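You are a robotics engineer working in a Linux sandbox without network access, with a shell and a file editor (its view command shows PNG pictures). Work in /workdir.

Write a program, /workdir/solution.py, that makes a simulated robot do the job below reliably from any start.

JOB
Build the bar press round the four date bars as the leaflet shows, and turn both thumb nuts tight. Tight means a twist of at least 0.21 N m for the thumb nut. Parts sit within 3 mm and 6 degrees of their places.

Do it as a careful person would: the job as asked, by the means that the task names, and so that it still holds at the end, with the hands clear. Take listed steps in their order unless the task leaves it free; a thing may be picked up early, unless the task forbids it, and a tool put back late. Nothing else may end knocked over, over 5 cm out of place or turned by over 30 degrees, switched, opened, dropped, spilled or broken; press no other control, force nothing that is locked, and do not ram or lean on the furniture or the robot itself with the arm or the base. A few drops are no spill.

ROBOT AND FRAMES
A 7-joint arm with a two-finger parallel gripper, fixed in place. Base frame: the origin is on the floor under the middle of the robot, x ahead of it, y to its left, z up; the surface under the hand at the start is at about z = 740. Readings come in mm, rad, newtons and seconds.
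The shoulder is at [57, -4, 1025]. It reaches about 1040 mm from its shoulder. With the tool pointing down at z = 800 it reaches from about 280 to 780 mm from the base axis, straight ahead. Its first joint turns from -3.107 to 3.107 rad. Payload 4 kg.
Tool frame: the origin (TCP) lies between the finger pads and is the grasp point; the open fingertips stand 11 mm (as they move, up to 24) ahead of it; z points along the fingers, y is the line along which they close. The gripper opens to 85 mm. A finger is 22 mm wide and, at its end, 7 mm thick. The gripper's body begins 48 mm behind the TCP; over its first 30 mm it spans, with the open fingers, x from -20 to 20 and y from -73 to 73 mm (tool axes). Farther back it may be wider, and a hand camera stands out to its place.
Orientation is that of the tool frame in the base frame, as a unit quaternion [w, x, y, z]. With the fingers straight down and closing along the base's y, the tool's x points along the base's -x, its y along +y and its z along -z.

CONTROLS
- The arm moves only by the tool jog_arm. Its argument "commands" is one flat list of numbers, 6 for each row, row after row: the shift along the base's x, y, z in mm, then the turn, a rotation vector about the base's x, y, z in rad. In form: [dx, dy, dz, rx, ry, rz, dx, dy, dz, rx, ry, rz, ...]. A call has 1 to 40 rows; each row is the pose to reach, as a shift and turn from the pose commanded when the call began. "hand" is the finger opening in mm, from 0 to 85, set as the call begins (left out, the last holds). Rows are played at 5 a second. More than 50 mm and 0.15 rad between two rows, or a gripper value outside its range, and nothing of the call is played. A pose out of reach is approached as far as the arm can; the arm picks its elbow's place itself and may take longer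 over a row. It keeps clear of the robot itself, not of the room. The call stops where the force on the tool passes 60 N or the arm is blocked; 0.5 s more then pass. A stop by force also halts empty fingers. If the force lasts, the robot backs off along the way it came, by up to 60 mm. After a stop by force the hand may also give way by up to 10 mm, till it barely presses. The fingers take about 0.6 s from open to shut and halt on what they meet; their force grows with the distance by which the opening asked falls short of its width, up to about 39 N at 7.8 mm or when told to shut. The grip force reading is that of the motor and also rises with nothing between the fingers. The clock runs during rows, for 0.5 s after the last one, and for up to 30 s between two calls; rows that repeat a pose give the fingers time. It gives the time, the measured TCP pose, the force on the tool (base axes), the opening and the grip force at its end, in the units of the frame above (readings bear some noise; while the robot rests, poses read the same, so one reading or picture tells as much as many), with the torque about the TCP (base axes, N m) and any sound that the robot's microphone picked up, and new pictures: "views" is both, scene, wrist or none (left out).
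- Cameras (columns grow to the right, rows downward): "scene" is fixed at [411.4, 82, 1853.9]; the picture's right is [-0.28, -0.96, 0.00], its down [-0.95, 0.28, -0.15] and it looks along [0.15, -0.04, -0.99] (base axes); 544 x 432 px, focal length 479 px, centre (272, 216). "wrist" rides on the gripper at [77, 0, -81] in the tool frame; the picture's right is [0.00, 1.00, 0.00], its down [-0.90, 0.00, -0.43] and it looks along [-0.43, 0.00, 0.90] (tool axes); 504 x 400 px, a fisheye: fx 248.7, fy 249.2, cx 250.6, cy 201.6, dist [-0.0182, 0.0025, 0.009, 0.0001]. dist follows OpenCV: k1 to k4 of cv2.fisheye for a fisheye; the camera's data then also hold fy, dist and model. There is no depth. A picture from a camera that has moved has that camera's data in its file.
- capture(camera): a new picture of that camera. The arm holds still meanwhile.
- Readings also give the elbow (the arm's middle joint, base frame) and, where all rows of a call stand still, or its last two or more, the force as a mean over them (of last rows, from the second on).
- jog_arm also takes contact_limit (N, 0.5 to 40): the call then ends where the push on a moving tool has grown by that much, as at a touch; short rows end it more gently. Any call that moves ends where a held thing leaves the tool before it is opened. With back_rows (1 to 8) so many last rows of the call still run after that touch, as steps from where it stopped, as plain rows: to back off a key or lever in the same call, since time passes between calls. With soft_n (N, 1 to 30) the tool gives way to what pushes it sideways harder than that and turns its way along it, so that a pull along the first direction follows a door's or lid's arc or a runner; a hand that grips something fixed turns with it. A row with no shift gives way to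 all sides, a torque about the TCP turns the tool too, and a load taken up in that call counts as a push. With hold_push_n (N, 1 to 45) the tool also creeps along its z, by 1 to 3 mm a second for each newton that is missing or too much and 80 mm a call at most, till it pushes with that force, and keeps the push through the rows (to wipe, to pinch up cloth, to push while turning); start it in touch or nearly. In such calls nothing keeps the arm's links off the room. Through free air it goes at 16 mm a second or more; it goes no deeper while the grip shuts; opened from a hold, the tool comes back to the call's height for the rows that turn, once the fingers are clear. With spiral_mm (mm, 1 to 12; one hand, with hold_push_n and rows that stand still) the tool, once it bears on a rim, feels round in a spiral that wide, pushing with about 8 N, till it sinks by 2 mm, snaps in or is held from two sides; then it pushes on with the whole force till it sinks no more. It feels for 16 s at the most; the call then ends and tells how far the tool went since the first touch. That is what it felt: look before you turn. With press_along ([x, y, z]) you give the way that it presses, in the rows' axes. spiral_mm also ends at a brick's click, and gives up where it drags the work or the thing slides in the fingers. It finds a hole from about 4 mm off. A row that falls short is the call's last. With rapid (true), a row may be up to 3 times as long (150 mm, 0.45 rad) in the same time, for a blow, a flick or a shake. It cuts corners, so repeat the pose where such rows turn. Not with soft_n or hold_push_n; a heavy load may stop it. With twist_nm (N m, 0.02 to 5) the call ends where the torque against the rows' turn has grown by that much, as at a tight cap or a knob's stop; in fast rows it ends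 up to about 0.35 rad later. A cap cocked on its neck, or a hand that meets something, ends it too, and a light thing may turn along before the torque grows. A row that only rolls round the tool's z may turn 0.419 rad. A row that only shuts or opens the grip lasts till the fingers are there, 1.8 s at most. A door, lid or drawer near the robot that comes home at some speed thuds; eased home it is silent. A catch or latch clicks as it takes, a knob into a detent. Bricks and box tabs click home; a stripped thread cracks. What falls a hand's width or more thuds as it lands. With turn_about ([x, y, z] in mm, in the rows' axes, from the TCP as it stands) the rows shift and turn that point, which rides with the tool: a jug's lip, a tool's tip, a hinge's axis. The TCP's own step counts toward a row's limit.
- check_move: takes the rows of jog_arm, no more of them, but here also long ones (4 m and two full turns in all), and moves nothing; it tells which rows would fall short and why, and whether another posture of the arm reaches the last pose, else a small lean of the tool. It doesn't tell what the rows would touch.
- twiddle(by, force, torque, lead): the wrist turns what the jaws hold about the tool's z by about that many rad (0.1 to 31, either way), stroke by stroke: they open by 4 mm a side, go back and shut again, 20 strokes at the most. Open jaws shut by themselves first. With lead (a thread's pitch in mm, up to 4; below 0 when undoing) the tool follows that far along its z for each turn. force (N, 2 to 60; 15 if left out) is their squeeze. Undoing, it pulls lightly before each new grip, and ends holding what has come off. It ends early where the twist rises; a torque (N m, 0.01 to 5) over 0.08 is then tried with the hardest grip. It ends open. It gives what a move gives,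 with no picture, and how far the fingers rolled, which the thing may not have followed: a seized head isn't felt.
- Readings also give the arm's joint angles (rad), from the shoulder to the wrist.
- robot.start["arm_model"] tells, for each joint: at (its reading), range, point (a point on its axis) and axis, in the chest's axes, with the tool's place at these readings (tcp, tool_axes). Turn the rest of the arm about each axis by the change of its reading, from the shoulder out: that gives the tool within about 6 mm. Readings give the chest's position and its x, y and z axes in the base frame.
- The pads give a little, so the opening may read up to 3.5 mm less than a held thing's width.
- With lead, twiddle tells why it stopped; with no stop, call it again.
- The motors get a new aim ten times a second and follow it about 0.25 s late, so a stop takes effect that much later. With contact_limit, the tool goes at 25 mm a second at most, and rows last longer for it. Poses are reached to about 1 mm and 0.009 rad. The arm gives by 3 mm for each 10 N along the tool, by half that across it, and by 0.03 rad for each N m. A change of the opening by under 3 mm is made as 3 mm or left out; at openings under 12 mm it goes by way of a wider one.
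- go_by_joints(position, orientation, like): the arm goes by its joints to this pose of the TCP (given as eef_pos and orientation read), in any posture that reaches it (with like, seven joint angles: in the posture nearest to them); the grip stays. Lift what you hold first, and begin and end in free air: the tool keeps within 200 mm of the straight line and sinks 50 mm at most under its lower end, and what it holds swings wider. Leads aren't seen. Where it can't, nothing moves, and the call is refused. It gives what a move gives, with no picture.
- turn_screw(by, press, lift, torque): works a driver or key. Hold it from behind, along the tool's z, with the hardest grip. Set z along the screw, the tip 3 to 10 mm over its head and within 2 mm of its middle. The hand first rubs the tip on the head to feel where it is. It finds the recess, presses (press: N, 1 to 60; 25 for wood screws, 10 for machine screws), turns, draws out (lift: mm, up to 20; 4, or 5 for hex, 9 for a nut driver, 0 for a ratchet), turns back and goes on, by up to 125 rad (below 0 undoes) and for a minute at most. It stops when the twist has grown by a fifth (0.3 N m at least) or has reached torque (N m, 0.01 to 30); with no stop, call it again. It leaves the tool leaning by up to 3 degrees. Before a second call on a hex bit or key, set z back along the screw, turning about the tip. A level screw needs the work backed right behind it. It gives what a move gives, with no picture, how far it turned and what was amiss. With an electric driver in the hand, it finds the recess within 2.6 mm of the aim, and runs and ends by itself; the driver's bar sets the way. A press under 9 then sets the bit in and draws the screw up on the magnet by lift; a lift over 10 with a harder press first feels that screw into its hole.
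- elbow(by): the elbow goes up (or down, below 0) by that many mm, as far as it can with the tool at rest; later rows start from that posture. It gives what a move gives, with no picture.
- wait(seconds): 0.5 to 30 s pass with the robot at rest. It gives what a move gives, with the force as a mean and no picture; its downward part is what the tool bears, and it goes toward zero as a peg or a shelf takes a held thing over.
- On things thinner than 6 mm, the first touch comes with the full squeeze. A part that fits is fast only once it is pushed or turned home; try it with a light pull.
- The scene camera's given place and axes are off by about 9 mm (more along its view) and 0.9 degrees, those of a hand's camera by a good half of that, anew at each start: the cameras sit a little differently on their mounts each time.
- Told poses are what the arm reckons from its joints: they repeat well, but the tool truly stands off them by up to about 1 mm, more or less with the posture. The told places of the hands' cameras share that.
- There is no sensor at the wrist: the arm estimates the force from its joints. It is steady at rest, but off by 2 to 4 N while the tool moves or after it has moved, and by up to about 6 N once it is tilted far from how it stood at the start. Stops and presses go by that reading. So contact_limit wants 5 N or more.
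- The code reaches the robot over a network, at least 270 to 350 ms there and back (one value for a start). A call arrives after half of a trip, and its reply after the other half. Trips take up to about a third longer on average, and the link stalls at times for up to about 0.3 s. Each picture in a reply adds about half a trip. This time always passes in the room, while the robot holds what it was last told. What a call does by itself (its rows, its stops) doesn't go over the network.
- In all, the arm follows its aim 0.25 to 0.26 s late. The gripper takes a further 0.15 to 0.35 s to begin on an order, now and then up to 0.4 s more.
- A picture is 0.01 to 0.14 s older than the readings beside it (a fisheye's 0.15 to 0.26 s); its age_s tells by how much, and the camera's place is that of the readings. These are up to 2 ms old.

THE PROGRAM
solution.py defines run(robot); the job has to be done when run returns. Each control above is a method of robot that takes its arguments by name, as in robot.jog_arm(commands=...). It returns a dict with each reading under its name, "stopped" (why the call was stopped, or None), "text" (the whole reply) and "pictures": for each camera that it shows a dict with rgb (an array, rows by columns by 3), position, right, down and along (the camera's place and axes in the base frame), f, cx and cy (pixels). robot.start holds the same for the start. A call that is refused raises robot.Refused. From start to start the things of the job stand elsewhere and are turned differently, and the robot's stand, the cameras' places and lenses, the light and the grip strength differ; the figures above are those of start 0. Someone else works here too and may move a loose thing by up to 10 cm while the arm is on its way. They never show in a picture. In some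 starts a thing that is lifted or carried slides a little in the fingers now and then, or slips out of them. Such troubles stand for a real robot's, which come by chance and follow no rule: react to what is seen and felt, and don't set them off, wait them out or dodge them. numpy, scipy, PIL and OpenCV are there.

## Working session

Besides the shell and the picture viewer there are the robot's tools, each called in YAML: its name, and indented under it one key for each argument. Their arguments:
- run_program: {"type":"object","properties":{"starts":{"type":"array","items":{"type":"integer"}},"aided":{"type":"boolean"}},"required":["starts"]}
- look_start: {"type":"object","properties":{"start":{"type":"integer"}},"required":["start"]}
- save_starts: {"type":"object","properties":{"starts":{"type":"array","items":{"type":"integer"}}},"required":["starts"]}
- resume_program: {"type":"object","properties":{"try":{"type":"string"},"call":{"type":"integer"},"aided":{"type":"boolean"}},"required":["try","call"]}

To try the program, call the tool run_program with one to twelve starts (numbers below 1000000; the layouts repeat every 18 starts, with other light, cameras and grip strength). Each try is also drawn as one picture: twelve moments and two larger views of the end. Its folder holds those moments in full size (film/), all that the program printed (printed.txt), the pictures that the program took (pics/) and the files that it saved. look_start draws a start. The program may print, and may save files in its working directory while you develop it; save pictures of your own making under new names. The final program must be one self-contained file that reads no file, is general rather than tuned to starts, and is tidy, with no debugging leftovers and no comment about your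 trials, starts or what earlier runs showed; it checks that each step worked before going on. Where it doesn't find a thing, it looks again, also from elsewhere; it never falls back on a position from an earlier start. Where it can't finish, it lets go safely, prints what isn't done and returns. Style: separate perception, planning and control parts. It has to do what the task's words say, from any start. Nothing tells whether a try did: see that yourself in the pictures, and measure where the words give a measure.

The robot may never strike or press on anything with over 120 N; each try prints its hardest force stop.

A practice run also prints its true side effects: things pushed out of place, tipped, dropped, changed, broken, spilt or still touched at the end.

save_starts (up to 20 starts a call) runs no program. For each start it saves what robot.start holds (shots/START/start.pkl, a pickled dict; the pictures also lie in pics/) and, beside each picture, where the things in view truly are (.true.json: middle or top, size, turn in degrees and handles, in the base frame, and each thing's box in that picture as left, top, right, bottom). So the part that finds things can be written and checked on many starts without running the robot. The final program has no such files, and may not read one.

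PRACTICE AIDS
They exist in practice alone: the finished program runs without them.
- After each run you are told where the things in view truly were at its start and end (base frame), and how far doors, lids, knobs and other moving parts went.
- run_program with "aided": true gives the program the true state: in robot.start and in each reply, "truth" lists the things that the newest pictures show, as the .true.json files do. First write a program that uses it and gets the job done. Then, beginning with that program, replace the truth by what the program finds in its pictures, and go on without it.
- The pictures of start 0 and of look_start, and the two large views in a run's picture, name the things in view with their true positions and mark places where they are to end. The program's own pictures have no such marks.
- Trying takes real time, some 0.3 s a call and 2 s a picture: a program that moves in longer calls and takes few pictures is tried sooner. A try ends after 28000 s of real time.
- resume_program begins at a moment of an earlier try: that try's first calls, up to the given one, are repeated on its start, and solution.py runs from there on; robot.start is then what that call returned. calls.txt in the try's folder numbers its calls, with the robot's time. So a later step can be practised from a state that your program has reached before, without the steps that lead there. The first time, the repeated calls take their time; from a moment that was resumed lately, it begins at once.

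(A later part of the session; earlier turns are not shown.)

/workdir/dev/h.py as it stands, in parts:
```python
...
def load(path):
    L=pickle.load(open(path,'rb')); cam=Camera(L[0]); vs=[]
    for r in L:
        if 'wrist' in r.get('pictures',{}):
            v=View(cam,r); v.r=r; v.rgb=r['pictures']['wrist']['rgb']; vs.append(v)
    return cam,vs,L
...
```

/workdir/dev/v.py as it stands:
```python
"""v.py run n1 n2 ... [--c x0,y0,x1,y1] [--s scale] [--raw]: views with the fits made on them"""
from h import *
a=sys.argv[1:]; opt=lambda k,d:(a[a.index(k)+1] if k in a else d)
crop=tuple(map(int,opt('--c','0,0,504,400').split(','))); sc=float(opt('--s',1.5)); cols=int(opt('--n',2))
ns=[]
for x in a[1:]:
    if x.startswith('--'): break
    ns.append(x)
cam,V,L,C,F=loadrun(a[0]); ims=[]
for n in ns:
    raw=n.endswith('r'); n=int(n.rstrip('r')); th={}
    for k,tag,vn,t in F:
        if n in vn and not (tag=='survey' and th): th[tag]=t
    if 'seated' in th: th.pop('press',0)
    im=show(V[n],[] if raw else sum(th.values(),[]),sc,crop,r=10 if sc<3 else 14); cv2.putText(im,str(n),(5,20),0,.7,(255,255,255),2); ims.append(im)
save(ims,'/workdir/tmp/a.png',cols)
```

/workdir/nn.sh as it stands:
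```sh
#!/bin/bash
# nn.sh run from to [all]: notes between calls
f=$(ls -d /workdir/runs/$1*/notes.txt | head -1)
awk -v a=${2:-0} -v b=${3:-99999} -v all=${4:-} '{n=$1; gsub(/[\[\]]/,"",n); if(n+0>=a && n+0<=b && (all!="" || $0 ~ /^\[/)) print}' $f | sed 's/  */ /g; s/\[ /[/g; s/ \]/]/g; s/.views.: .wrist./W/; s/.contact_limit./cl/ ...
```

```bash
cd /workdir; ./nn.sh 014_start4 52 56 a | cut -c1-150; ./nn.sh 014_start4 105 122 a | cut -c1-170; ./nn.sh 014_start4 195 205 a| cut -c1-170; ./nn.sh 014_start5 53 56 a | cut -c1-150;  ./nn.sh 014_start5 70 73 a | cut -c1-150; python3 - <<'E'
import pickle
L=pickle.load(open('/workdir/runs/014_start4/log.pkl','rb'))
for n in range(105,125):
    if 'spiral' in L[n]['text'] or 'felt' in L[n]['text'] or 'first touch' in L[n]['text']: print(n,L[n]['text'][:900]); break
print(L[56]['text'][:300])
E
```

```text
 52 jog 164s [15.45 59.65 -0.21] {'hand': 22.0} -> [559.1, 231.9, 877.6] l[0. -0.] y-179.9 F[0.1, -0.8, 0.1] g22.1/0.0 q7 -0.703 
 53 jog 168s [0.25 0.35 -62.86] {W, cl: 8} -> [559.3, 232.4, 815.1] l[0. -0.] y-179.9 F[0.2, -0.5, -1.2] g22.1/0.0 q7 -0.728 
[53] settle plate 558.7 232.3 764.7 y0.2 t0.0 s0.67 | true d[0.74 0.34 0.67] y-90 t0
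 54 jog 171s [-0.57 -0.06 -25.25] {cl: 6} -> [559.0, 232.0, 789.9] l[0. -0.] y-179.9 F[-0.4, 0.9, -0.2] g22.1/0.1 q7 -0.738 
 55 jog 173s [0. 0. 0.] {'hand': 0.0} -> [559.1, 232.0, 790.2] l[0. -0.11] y-179.9 F[-0.2, 0.9, -0.2] g4.0/35.6 q7 -0.738 
 56 jog 175s [0. 0. 20.] -> [558.9, 232.3, 810.0] l[0.11 -0.11] y-179.9 F[-0.7, 1.4, -0.5] g0.0/31.2 q7 -0.728 stopped in row 5: the held thing left t
[56] TROUBLE the plate isn't held as it should be (opening 0.0 mm)
 105 jog 315s [0. 0. 88.38] -> [558.8, 319.9, 898.0] l[-0.23 -0.34] y-179.7 F[0.9, -0.5, 0.4] g4.0/36.0 q7 -0.831 
 106 jog 319s [5.87 -313.55 -0.72] {W} -> [564.6, 6.3, 896.8] l[-0.15 -0.18] y100.3 F[0.3, -0.1, 0.6] g4.0/35.8 q7 -1.529 
[106] held plate 564.9 5.7 871.3 y100.4 t0.5 s0.54 d [0.76 -0.21 0.22] [-0.37 -0.1 -0.15] | true d[-0.07 -1.3 4.31] y-170 t0
[106] press True moved [-0.11 -0.17 0.25] base 530.1 -0.4 791.4 y9.9 t0.0 s0.61
 107 jog 323s [-0.53 0.38 -64.21] {W, cl: 8} -> [564.2, 6.9, 833.0] l[-0.46 -0.36] y99.5 F[0.1, 0.6, -0.9] g4.0/35.4 q7 -1.56 
[107] held plate 564.6 6.3 807.6 y99.9 t0.1 s0.57 d [0.66 -0.17 0.13] [-0.26 -0.16 -0.38] | true d[0.59 -0.74 4.61] y-170 t1
[107] press True moved [0.54 0.16 0.55] base 530.6 -0.2 792.0 y10.2 t0.0 s0.61
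 108 jog 325s [0.46 0.06 -8.93] {cl: 8} -> [564.7, 6.8, 823.5] l[-0.46 -0.36] y99.5 F[-0.3, 0.1, 0.1] g4.0/35.7 q7 -1.56 
 109 jog 328s [-0.04 0.16 -8.43] {cl: 8} -> [564.3, 7.1, 815.7] l[-0.46 -0.37] y100.0 F[1.2, 1.3, 1.6] g4.0/35.8 q7 -1.557 
 110 jog 329s [0. 0. 0.] {W} -> [564.4, 7.1, 815.9] l[-0.46 -0.37] y100.0 F[1.1, 1.3, 1.6] g4.0/35.7 q7 -1.557 
[110] held plate 564.8 6.4 790.5 y100.2 t0.1 s0.55 d [0.72 -0.19 0.13] [-0.41 -0.09 -0.22] | true d[0.84 -1.6 4.51] y-170 t1
[110] height 22.8 [0.1 0.24]
 111 jog 334s [0. 0. -26.83] {cl: 8} -> [565.0, 6.9, 796.8] l[-0.46 -0.37] y100.0 F[-0.1, 0.8, -0.2] g4.0/36.2 q7 -1.557 TOUCH 
[111] height 3.7 [-0.21 -0.32]
[111] height 3.7 [-0.21 -0.32]
 112 jog 336s [0. 0. 44.27] -> [564.2, 7.2, 840.7] l[-0.46 -0.37] y100.0 F[-1.3, 1.4, -0.6] g4.0/35.9 q7 -1.539 
 113 jog 338s [0.38 -0.23 -7.63] {W, cl: 8} -> [564.7, 6.9, 833.3] l[-0.46 -0.36] y99.5 F[-0.6, 1.5, 0.3] g4.0/36.1 q7 -1.546 
[113] held plate 565.1 6.2 807.9 y99.8 t0.1 s0.56 d [0.7 -0.19 0.15] [-0.2 -0.21 -0.36] | true d[0.12 -0.78 3.89] y-171 t0
[113] press True moved [-0.18 -0.04 -0.21] base 530.4 -0.3 791.8 y10.2 t0.1 s0.61
 114 jog 340s [-0.2 0.02 -9.44] {cl: 8} -> [564.7, 6.9, 823.2] l[-0.46 -0.37] y100.0 F[0.2, -1.0, -1.2] g4.0/36.7 q7 -1.541 
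 115 jog 343s [-0.2 0.02 -8.34] {cl: 8} -> [564.6, 7.1, 815.1] l[-0.24 -0.1] y99.7 F[-0.5, 0.8, 0.3] g4.0/35.9 q7 -1.545 
 116 jog 344s [0. 0. 0.] {W} -> [564.6, 7.1, 815.3] l[-0.24 -0.1] y99.7 F[-0.6, 0.9, 0.3] g4.0/35.5 q7 -1.545 
[116] held plate 565.0 6.4 789.9 y99.8 t0.4 s0.53 d [0.82 -0.21 0.14] [-0.39 -0.06 -0.23] | true d[0.96 -0.61 3.9] y-170 t0
[116] height 22.4 [0.19 -0.]
 117 jog 349s [0. 0. -26.45] {cl: 8} -> [564.8, 6.9, 796.6] l[-0.24 -0.1] y99.6 F[-0.2, 0.5, 2.3] g4.0/35.8 q7 -1.546 TOUCH 
[117] height 3.7 [-0.08 -0.18]
[117] height 3.7 [-0.08 -0.18]
 118 jog 351s [0. 0. 44.25] -> [564.3, 6.8, 841.0] l[-0.31 -0.19] y99.7 F[0.6, 0.1, -1.8] g4.0/36.6 q7 -1.527 
 119 jog 353s [0.09 0.15 -8.15] {W, cl: 8} -> [564.9, 7.2, 832.3] l[-0.31 -0.19] y99.7 F[-1.3, 0.5, 0.2] g4.0/36.3 q7 -1.531 
[119] held plate 565.2 6.6 806.9 y100.0 t0.4 s0.58 d [0.67 -0.17 0.14] [-0.23 -0.19 -0.41] | true d[0.18 -1.38 3.9] y-170 t0
[119] press True moved [-0.09 -0.2 0.11] base 530.3 -0.5 791.9 y10.2 t0.1 s0.61
 120 jog 355s [0.23 -0.14 -8.34] {cl: 8} -> [564.8, 6.9, 824.5] l[-0.31 -0.19] y99.7 F[-0.4, 1.0, 0.4] g4.0/36.0 q7 -1.531 
 121 jog 358s [0.33 0.16 -9.54] {cl: 8} -> [564.9, 7.4, 814.5] l[-0.61 -0.54] y99.7 F[-1.7, 0.6, 0.9] g4.0/36.0 q7 -1.539 
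 122 jog 359s [0. 0. 0.] {W} -> [564.9, 7.2, 814.8] l[-0.61 -0.54] y99.7 F[-1.7, 0.5, 1.0] g4.0/36.1 q7 -1.538 
[122] held plate 565.4 6.4 789.4 y100.0 t0.2 s0.52 d [0.77 -0.19 0.14] [-0.26 -0.15 -0.35] | true d[0.39 -0.61 4.4] y-170 t0
[122] height 21.8 [0.2 -0.72]
 195 jog 569s [0. 0. 20.] -> [583.7, 408.8, 810.1] l[-0.49 8.02] y-179.5 F[0.4, -0.5, -0.4] g4.0/36.0 q7 -0.768 
 196 jog 571s [0. 0. 87.52] -> [582.9, 409.1, 897.0] l[-0.49 8.02] y-179.5 F[0.4, 0.6, 0.7] g4.0/36.1 q7 -0.731 
 197 jog 575s [20.47 -420.66 0.61] {W} -> [604.1, -12.1, 897.9] l[7.53 1.32] y100.1 F[-1.3, 1.5, -2.5] g4.0/36.2 q7 -1.429 
[197] held SLID plate 600.3 12.2 866.4 y100.1 t0.3 s0.49 d [1.41 -0.58 5.63] [0.08 -0.55 -0.01] | true d[0.31 1.17 8.41] y-170 t7
[197] press True moved [0.1 -0.48 0.6] base 530.1 -0.2 791.4 y10.4 t0.1 s0.61
 198 jog 576s [0. 0. 5.76] -> [603.8, -11.7, 903.5] l[7.61 1.41] y100.2 F[-1.2, 1.0, -0.9] g4.0/35.7 q7 -1.429 
 199 jog 578s [-1.02 0.36 0.15] {W} -> [602.9, -11.2, 903.5] l[7.61 1.41] y100.2 F[-0.7, 0.7, -1.6] g4.0/35.9 q7 -1.429 
[199] held plate 599.2 13.1 872.0 y100.0 t0.3 s0.52 d [0.04 -0.13 -0.] [0.03 0.02 0.12] | true d[0.23 1.06 9.02] y-170 t7
[199] press True moved [-0.14 -0.07 0.14] base 529.9 -0.2 791.5 y10.3 t0.1 s0.61
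 200 jog 582s [-0.36 -0.23 -64.73] {W, cl: 8} -> [602.5, -12.0, 839.2] l[7.61 1.41] y100.2 F[0.9, 0.0, 1.1] g4.0/36.0 q7 -1.422 
[200] held plate 598.7 12.3 807.7 y100.1 t0.4 s0.47 d [-0.01 0. -0.] [-0.21 0.01 0.09] | true d[0.68 0.28 8.72] y-170 t7
[200] press True moved [0.36 -0.47 0.56] base 530.2 -0.7 792.1 y10.3 t0.1 s0.61
 201 jog 584s [0.32 -0.01 -8.81] {cl: 8} -> [602.4, -11.7, 829.9] l[7.53 1.32] y100.1 F[0.1, 1.6, 0.3] g4.0/36.2 q7 -1.422 
 202 jog 586s [0.42 -0.31 -8.51] {cl: 8} -> [603.2, -11.5, 829.5] l[7.31 1.07] y100.4 F[0.7, 2.8, -0.2] g4.0/36.1 q7 -1.422 TOUCH 
 203 jog 604s [0. 0. 0.] {'hold_push_n': 8, 'spiral_mm': 3} -> [601.8, -7.1, 825.3] l[7.69 0.52] y101.4 F[2.9, 4.6, 8.8] g4.0/35.5 q7 -1.391 
[203] height 25.9 [5.12 -0.07]
[203] height 25.9 [5.12 -0.07]
 204 jog 606s [0. 0. 22.06] -> [598.8, -10.6, 842.2] l[7.53 1.27] y101.9 F[0.1, -0.5, -0.4] g4.0/36.0 q7 -1.377 
 205 jog 607s [4.02 -1.41 -2.81] {W, cl: 8} -> [602.9, -11.9, 839.1] l[7.57 0.99] y100.0 F[-1.2, -0.4, 0.6] g4.0/35.5 q7 -1.401 
[205] held plate 599.2 12.4 807.6 y99.9 t0.4 s0.27 d [-0.11 0.17 -0.04] [0. -0.02 0.02] | true d[-1.79 4.4 13.6] y-170 t20
[205] TROUBLE the plate doesn't show in the hand
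[205] PUT ASIDE
 53 jog 169s [0.67 -0.27 -64.52] {W, cl: 8} -> [608.7, 231.0, 814.4] l[-0. 0.11] y-179.9 F[1.1, -0.3, 0.2] g22.4/0.1 q7 -0.473 
[53] settle plate 608.4 231.3 763.9 y179.9 t0.0 s0.69 | true d[0.4 -0.68 -0.08] y-90 t0
 54 jog 172s [-0.31 0.32 -25.3] {cl: 6} -> [609.1, 230.6, 788.5] l[-0. -0.11] y179.7 F[0.6, 0.5, 0.2] g22.4/0.2 q7 -0.483 
 55 jog 174s [0. 0. 0.] {'hand': 0.0} -> [609.0, 231.0, 788.6] l[-0. -0.11] y179.7 F[0.6, 0.6, 0.6] g3.9/20.1 q7 -0.483 
 56 jog 176s [0. 0. 20.] -> [608.4, 231.1, 808.5] l[-0. -0.11] y179.7 F[0.5, 1.6, 0.1] g0.0/18.0 q7 -0.482 stopped in row 5: the held thing left the t
[56] TROUBLE the plate isn't held as it should be (opening 0.0 mm)
 70 jog 223s [0.5 0.26 -24.62] {cl: 6} -> [609.6, 231.2, 789.3] l[-0.11 0.] y179.5 F[0.3, 1.7, -0.3] g22.4/0.1 q7 -0.579 
 71 jog 225s [0. 0. 0.] {'hand': 0.0} -> [609.7, 231.3, 789.5] l[0. 0.34] y179.5 F[-0.2, 1.4, 0.1] g3.9/20.4 q7 -0.574 
 72 jog 227s [0. 0. 20.] -> [609.7, 231.3, 810.0] l[-0.11 0.46] y179.5 F[-0.5, 0.9, -0.4] g3.9/20.4 q7 -0.569 
 73 jog 229s [0. 0. 87.68] -> [609.3, 231.8, 891.0] l[0.12 0.23] y179.4 F[1.6, 0.3, 1.4] g0.0/17.4 q7 -0.546 stopped in row 4: the held thing left the
[73] TROUBLE the plate isn't held as it should be (opening 0.0 mm)
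time_s: 175.0
eef_pos: [558.9, 232.3, 810.0]
orientation: [-0.001, 1.0, 0.001, 0.001]
force: [-0.7, 1.4, -0.5]
torque: [-0.23, -0.24, -0.03]
finger_gap: 0.0
finger_force: 31.2
joint angles: [0.197, 0.859, -0.428, 1.424, 0.398, 0.942, -0.728]
elbow: [371.8, 56.1, 1302.1]
joints allow a turn about the
```

```bash
cd /workdir/dev; python3 v.py 014_start4 90r 91r 106r 107r 107 181r 182r 197r 200r 200 --c 225,60,285,400 --s 3 --n 10; cd ..; ./nn.sh 014_start4 | grep -E 'held.* plate' | cut -c1-150 | head -40 | awk 'NR%3==1'
```

```text
[74] held plate 496.0 -5.4 871.8 y100.4 t0.5 s0.58 d [-0.37 -0.15 0.13] [-0.19 0.05 -0.3] | true d[-0.04 -0.37 -0.21] y-170 t0
[90] held plate 531.2 0.5 872.2 y100.0 t0.5 s0.55 d [-0.42 -0.15 0.11] [-0.29 0.13 -0.29] | true d[0.18 -0.52 0.24] y-170 t0
[106] held plate 564.9 5.7 871.3 y100.4 t0.5 s0.54 d [0.76 -0.21 0.22] [-0.37 -0.1 -0.15] | true d[-0.07 -1.3 4.31] y-170 t0
[113] held plate 565.1 6.2 807.9 y99.8 t0.1 s0.56 d [0.7 -0.19 0.15] [-0.2 -0.21 -0.36] | true d[0.12 -0.78 3.89] y-171 t0
[122] held plate 565.4 6.4 789.4 y100.0 t0.2 s0.52 d [0.77 -0.19 0.14] [-0.26 -0.15 -0.35] | true d[0.39 -0.61 4.4] y-170 t0
[131] held plate 564.7 6.5 807.2 y100.1 t0.3 s0.58 d [0.67 -0.15 0.14] [-0.23 -0.22 -0.42] | true d[0.69 -0.51 4.2] y-170 t0
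[140] held plate 564.3 5.9 789.6 y100.1 t0.2 s0.56 d [0.81 -0.19 0.14] [-0.32 -0.09 -0.35] | true d[0.35 -1.11 3.6] y-170 t1
[169] held plate 564.6 6.8 790.1 y100.0 t0.3 s0.55 d [0.02 -0.17 0.21] [-0.33 0.31 -0.19] | true d[0.6 -0.25 0.13] y-170 t0
[185] held plate 461.7 -12.2 789.4 y-79.8 t0.2 s0.54 d [-0.12 -0.27 0.25] [-0.01 0.34 0.05] | true d[0.74 -0.18 0.42] y-170 t0
[200] held plate 598.7 12.3 807.7 y100.1 t0.4 s0.47 d [-0.01 0. -0.] [-0.21 0.01 0.09] | true d[0.68 0.28 8.72] y-170 t7
[229] held plate 599.1 11.9 807.1 y99.9 t0.1 s0.56 d [-0.48 -0.16 0.18] [0.04 0.28 -0.06] | true d[0.07 0.91 0.09] y-170 t0
```

View /workdir/tmp/a.png

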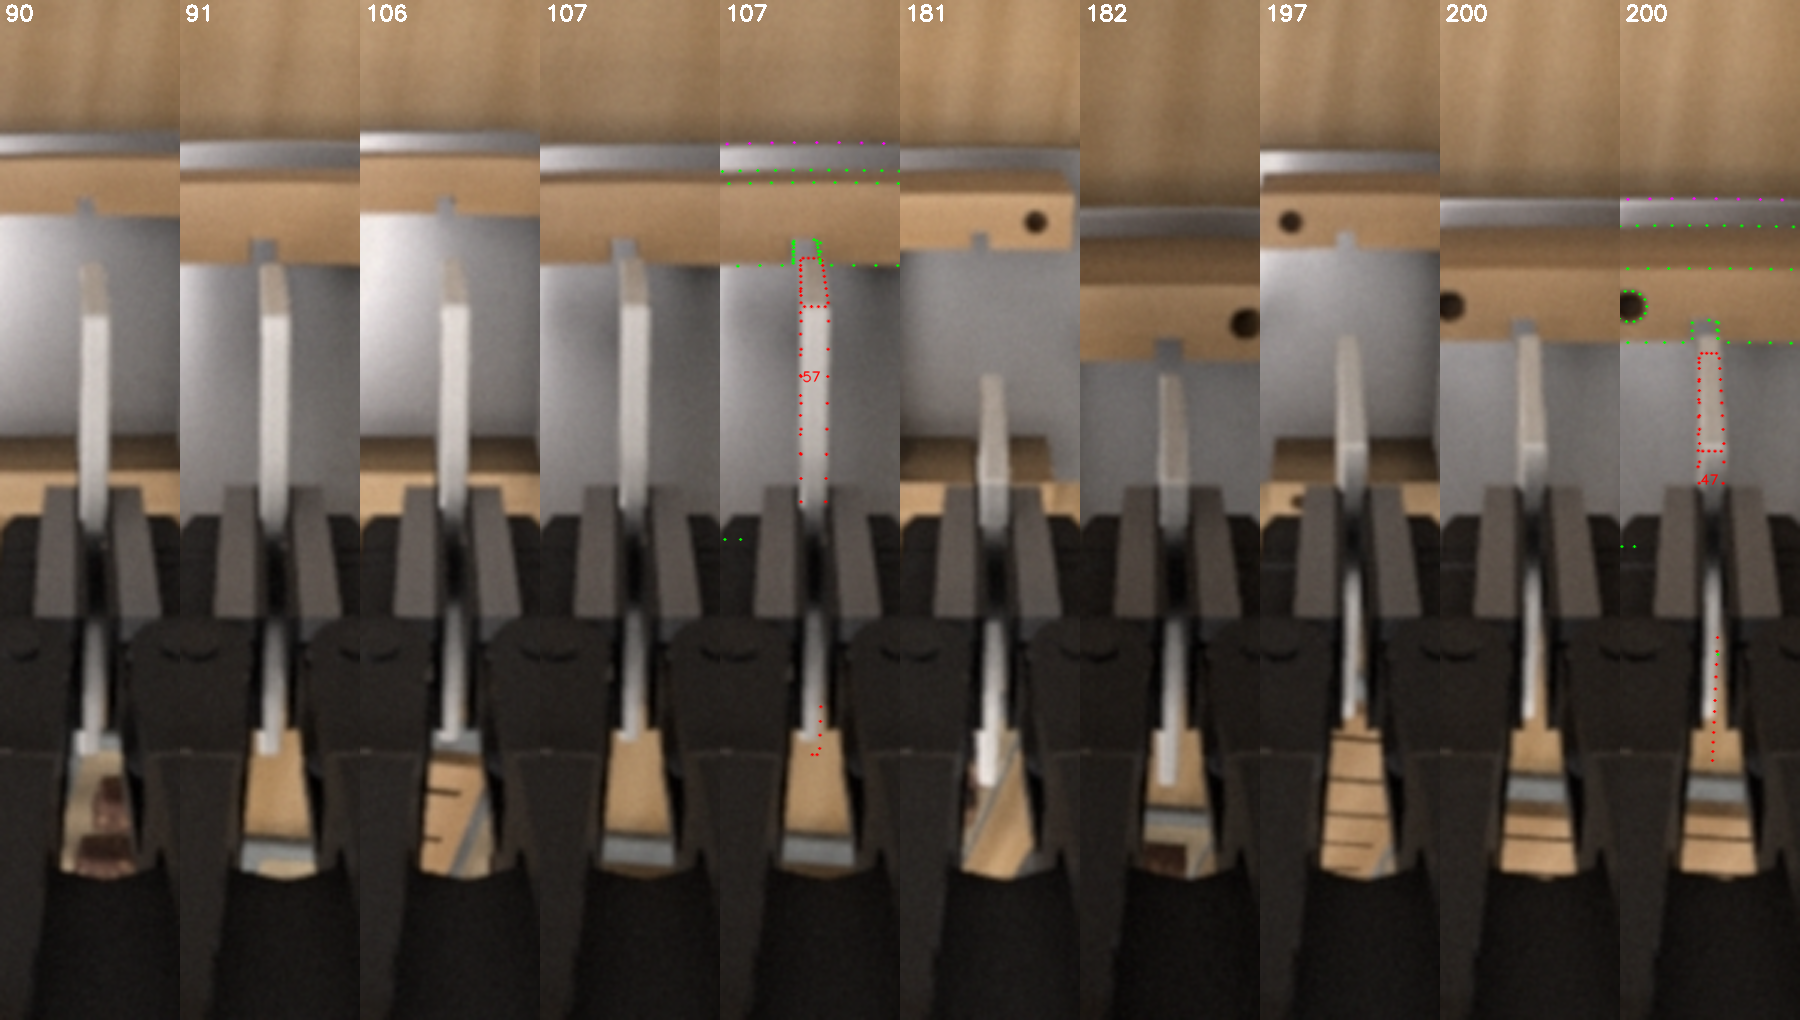

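```bash
cd /workdir; ./nn.sh 014_start7 129 147 a | cut -c1-160; ./nn.sh 014_start7 156 163 a | cut -c1-160; cd dev; python3 v.py 014_start7 133 138 141 147r --c 130,80,380,330 --s 1.9 --n 4
```

```text
 129 jog 368s [0. 0. 3.13] -> [497.3, 150.4, 879.9] l[-1.81 -7.89] y168.8 F[2.3, 1.5, -0.7] g12.8/0.1 q7 -0.897 
 130 jog 371s [-70.68 195.78 -1.41] {W, 'hand': 60} -> [426.3, 346.7, 877.9] l[0. -0.] y179.5 F[1.1, -0.6, -1.4] g60.3/0.1 q7 -1.033 
 131 jog 373s [-0.99 -120.51 0.59] {W, 'hand': 60} -> [425.4, 226.0, 878.7] l[0.11 -0.12] y179.1 F[0.8, 0.3, -0.7] g60.3/0.0 q7 -0.862 
[131] settle bar 440.3 286.4 757.3 y-0.8 t0.0 s0.80 | true d[0.29 0.4 -0.74] y-91 t0
[131] plan cost 3.0 open 45 at [0. 0. 12.] lean 0.0 tool lean 0.0 None 0.3s
 132 jog 375s [14.88 60.4 -0.21] {'hand': 45.0} -> [439.7, 286.5, 878.1] l[0. 0.11] y179.5 F[2.5, -1.6, -0.1] g45.2/0.2 q7 -0.932 
 133 jog 379s [0.58 -0.1 -79.06] {W, cl: 8} -> [441.0, 286.1, 799.4] l[0. 0.11] y179.0 F[-1.0, -0.3, -0.9] g45.2/0.0 q7 -0.986 
[133] settle bar 440.0 286.5 757.4 y-0.9 t0.0 s0.71 | true d[-0.01 0.45 -0.65] y-91 t0
 134 jog 382s [-1.02 0.35 -16.28] {cl: 6} -> [440.5, 287.3, 783.0] l[0. 0.11] y179.1 F[1.1, 1.3, -0.7] g45.2/0.0 q7 -0.998 
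 135 jog 384s [0. 0. 0.] {'hand': 24.3} -> [440.7, 287.2, 783.4] l[0. 0.11] y179.1 F[1.5, 1.7, -0.5] g26.1/3.9 q7 -0.998 
 136 jog 386s [0. 0. 20.] -> [440.2, 286.9, 803.4] l[0. 0.11] y179.1 F[0.4, 0.9, -2.2] g26.1/4.0 q7 -1.0 
 137 jog 388s [0. 0. 88.66] -> [440.5, 287.0, 891.9] l[0. 0.11] y179.0 F[3.2, -0.9, -1.0] g26.1/4.2 q7 -0.927 
 138 jog 390s [66.31 -226.93 0.17] {W} -> [506.1, 59.6, 891.7] l[0.11 -0.01] y169.2 F[1.5, 1.7, 0.1] g26.1/4.2 q7 -0.559 
[138] held SLID bar 503.3 60.5 861.2 y-10.7 t2.0 s0.70 d [-2.32 -0.3 4.4] [-0.04 -2.26 -0.04] | true d[-2.7 0.48 -4.75] y-101 t0
[138] press True moved [0. -0.48 -0.3] base 508.6 76.6 790.9 y79.2 t0.1 s0.65
 139 jog 392s [0. 0. 6.15] -> [506.1, 60.2, 898.0] l[0.11 -0.01] y169.2 F[1.3, 1.0, 1.5] g26.1/4.8 q7 -0.553 
 140 jog 393s [1.72 -1.19 -1.43] {W} -> [508.5, 59.1, 897.1] l[-0.43 -2.03] y168.7 F[0.3, 1.0, 0.6] g26.1/4.1 q7 -0.578 
[140] held bar 506.8 59.8 866.5 y-11.2 t0.0 s0.71 d [-0.01 -0.04 0.05] [0.01 0.01 -0.04] | true d[-2.22 0.8 -5.49] y-101 t2
[140] press True moved [-0.02 0.52 0.08] base 508.6 77.1 790.9 y79.2 t0.1 s0.65
 141 jog 397s [-0.67 0.37 -61.9] {W, cl: 8} -> [507.1, 59.3, 834.6] l[-0.33 -2.04] y168.2 F[0.6, 1.5, -0.9] g26.1/4.0 q7 -0.653 
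[141] held bar 505.5 60.2 804.0 y-11.7 t0.2 s0.67 d [0.06 -0.2 0.06] [0.19 0.03 0.01] | true d[-2.52 1.17 -4.99] y-102 t2
[141] press True moved [-0.08 -0.2 -0.21] base 508.4 77.0 790.7 y79.2 t0.1 s0.65
 142 jog 399s [0.49 -0.03 -8.59] {cl: 8} -> [508.0, 59.4, 826.4] l[-0.32 -2.04] y168.7 F[2.5, 0.4, 1.5] g26.1/4.2 q7 -0.653 
 143 jog 402s [-0.41 -0.13 -9.39] {cl: 8} -> [507.6, 58.6, 817.2] l[-0.79 -2.11] y168.6 F[0.8, -1.1, -1.4] g26.1/4.4 q7 -0.668 
 144 jog 403s [0. 0. 0.] {W} -> [507.5, 58.6, 817.0] l[-0.79 -2.11] y168.6 F[0.6, -1.1, -1.3] g26.1/4.3 q7 -0.668 
[144] held bar 505.7 59.0 786.5 y-11.6 t0.6 s0.59 d [-0.11 -0. -0.05] [-0.13 -0.15 0.31] | true d[-2.34 1.04 -5.49] y-101 t2
[144] height 26.1 [-0.08 -1.09]
 145 jog 405s [0. 0. -3.09] {cl: 8} -> [507.5, 58.4, 814.0] l[-0.79 -2.11] y168.6 F[-0.4, -0.1, 0.8] g26.1/3.9 q7 -0.67 
[145] height 23.1 [-0.05 -1.28]
 146 jog 407s [0. 0. 0.] {'hand': 33.0} -> [507.5, 58.4, 814.0] l[-0.79 -2.11] y168.6 F[-0.3, -0.2, 1.3] g32.5/0.1 q7 -0.67 
 147 jog 409s [0. 0. 65.07] {W} -> [507.7, 58.9, 878.9] l[-0.79 -2.11] y168.6 F[1.7, -0.5, -1.5] g32.5/0.1 q7 -0.606 
[147] press True moved [0.15 0.07 0.05] base 508.6 77.0 790.8 y79.2 t0.1 s0.65
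[147] TROUBLE the bar doesn't sit in its place
 156 jog 445s [-17.56 489.94 -65.71] {W, 'hand': 60} -> [427.1, 403.0, 877.8] l[0.11 -0.34] y179.1 F[-0.1, 0.3, -1.0] g60.0/0.0 q7 -1.161 
 157 jog 447s [-1.49 -120.34 0.69] {W, 'hand': 60} -> [425.3, 282.0, 878.8] l[0. 0.23] y179.1 F[1.7, 0.4, -0.7] g60.0/0.0 q7 -1.03 
[157] settle bar 441.5 342.3 757.7 y-0.8 t0.0 s0.81 | true d[0.49 0.28 -0.27] y-91 t0
[157] plan cost 3.0 open 45 at [0. 0. 12.] lean 0.0 tool lean 0.0 None 0.3s
 158 jog 449s [16.18 60.28 -0.31] {'hand': 45.0} -> [442.1, 342.4, 878.6] l[-0. -0.23] y179.1 F[1.2, 0.6, 0.6] g44.7/0.1 q7 -1.077 
 159 jog 453s [-0.62 -0.12 -79.09] {W, cl: 8} -> [441.5, 342.3, 799.7] l[-0. -0.23] y179.1 F[-0.2, 1.6, -0.8] g44.7/0.0 q7 -1.141 
[159] settle bar 441.4 342.4 757.8 y-0.8 t0.0 s0.73 | true d[0.37 0.41 -0.21] y-91 t0
 160 jog 456s [-0.14 0.12 -16.14] {cl: 6} -> [441.1, 342.9, 783.6] l[0. 0.34] y179.1 F[-0.4, -0.2, -0.4] g44.7/0.1 q7 -1.143 
 161 jog 458s [0. 0. 0.] {'hand': 24.3} -> [441.3, 342.9, 782.9] l[0. 0.34] y179.1 F[-0.5, 0.1, -1.0] g25.5/5.4 q7 -1.143 
 162 jog 460s [0. 0. 20.] -> [441.8, 342.6, 803.2] l[0. 0.34] y179.1 F[0.0, -1.5, -3.2] g25.5/5.1 q7 -1.126 
 163 jog 461s [0. 0. 87.93] -> [441.4, 342.2, 891.7] l[0.23 0.11] y179.1 F[-0.6, 1.1, 0.3] g23.2/0.0 q7 -1.073 stopped in row 5: the held thing left the tool; t
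[163] TROUBLE the bar isn't held as it should be (opening 23.2 mm)
```

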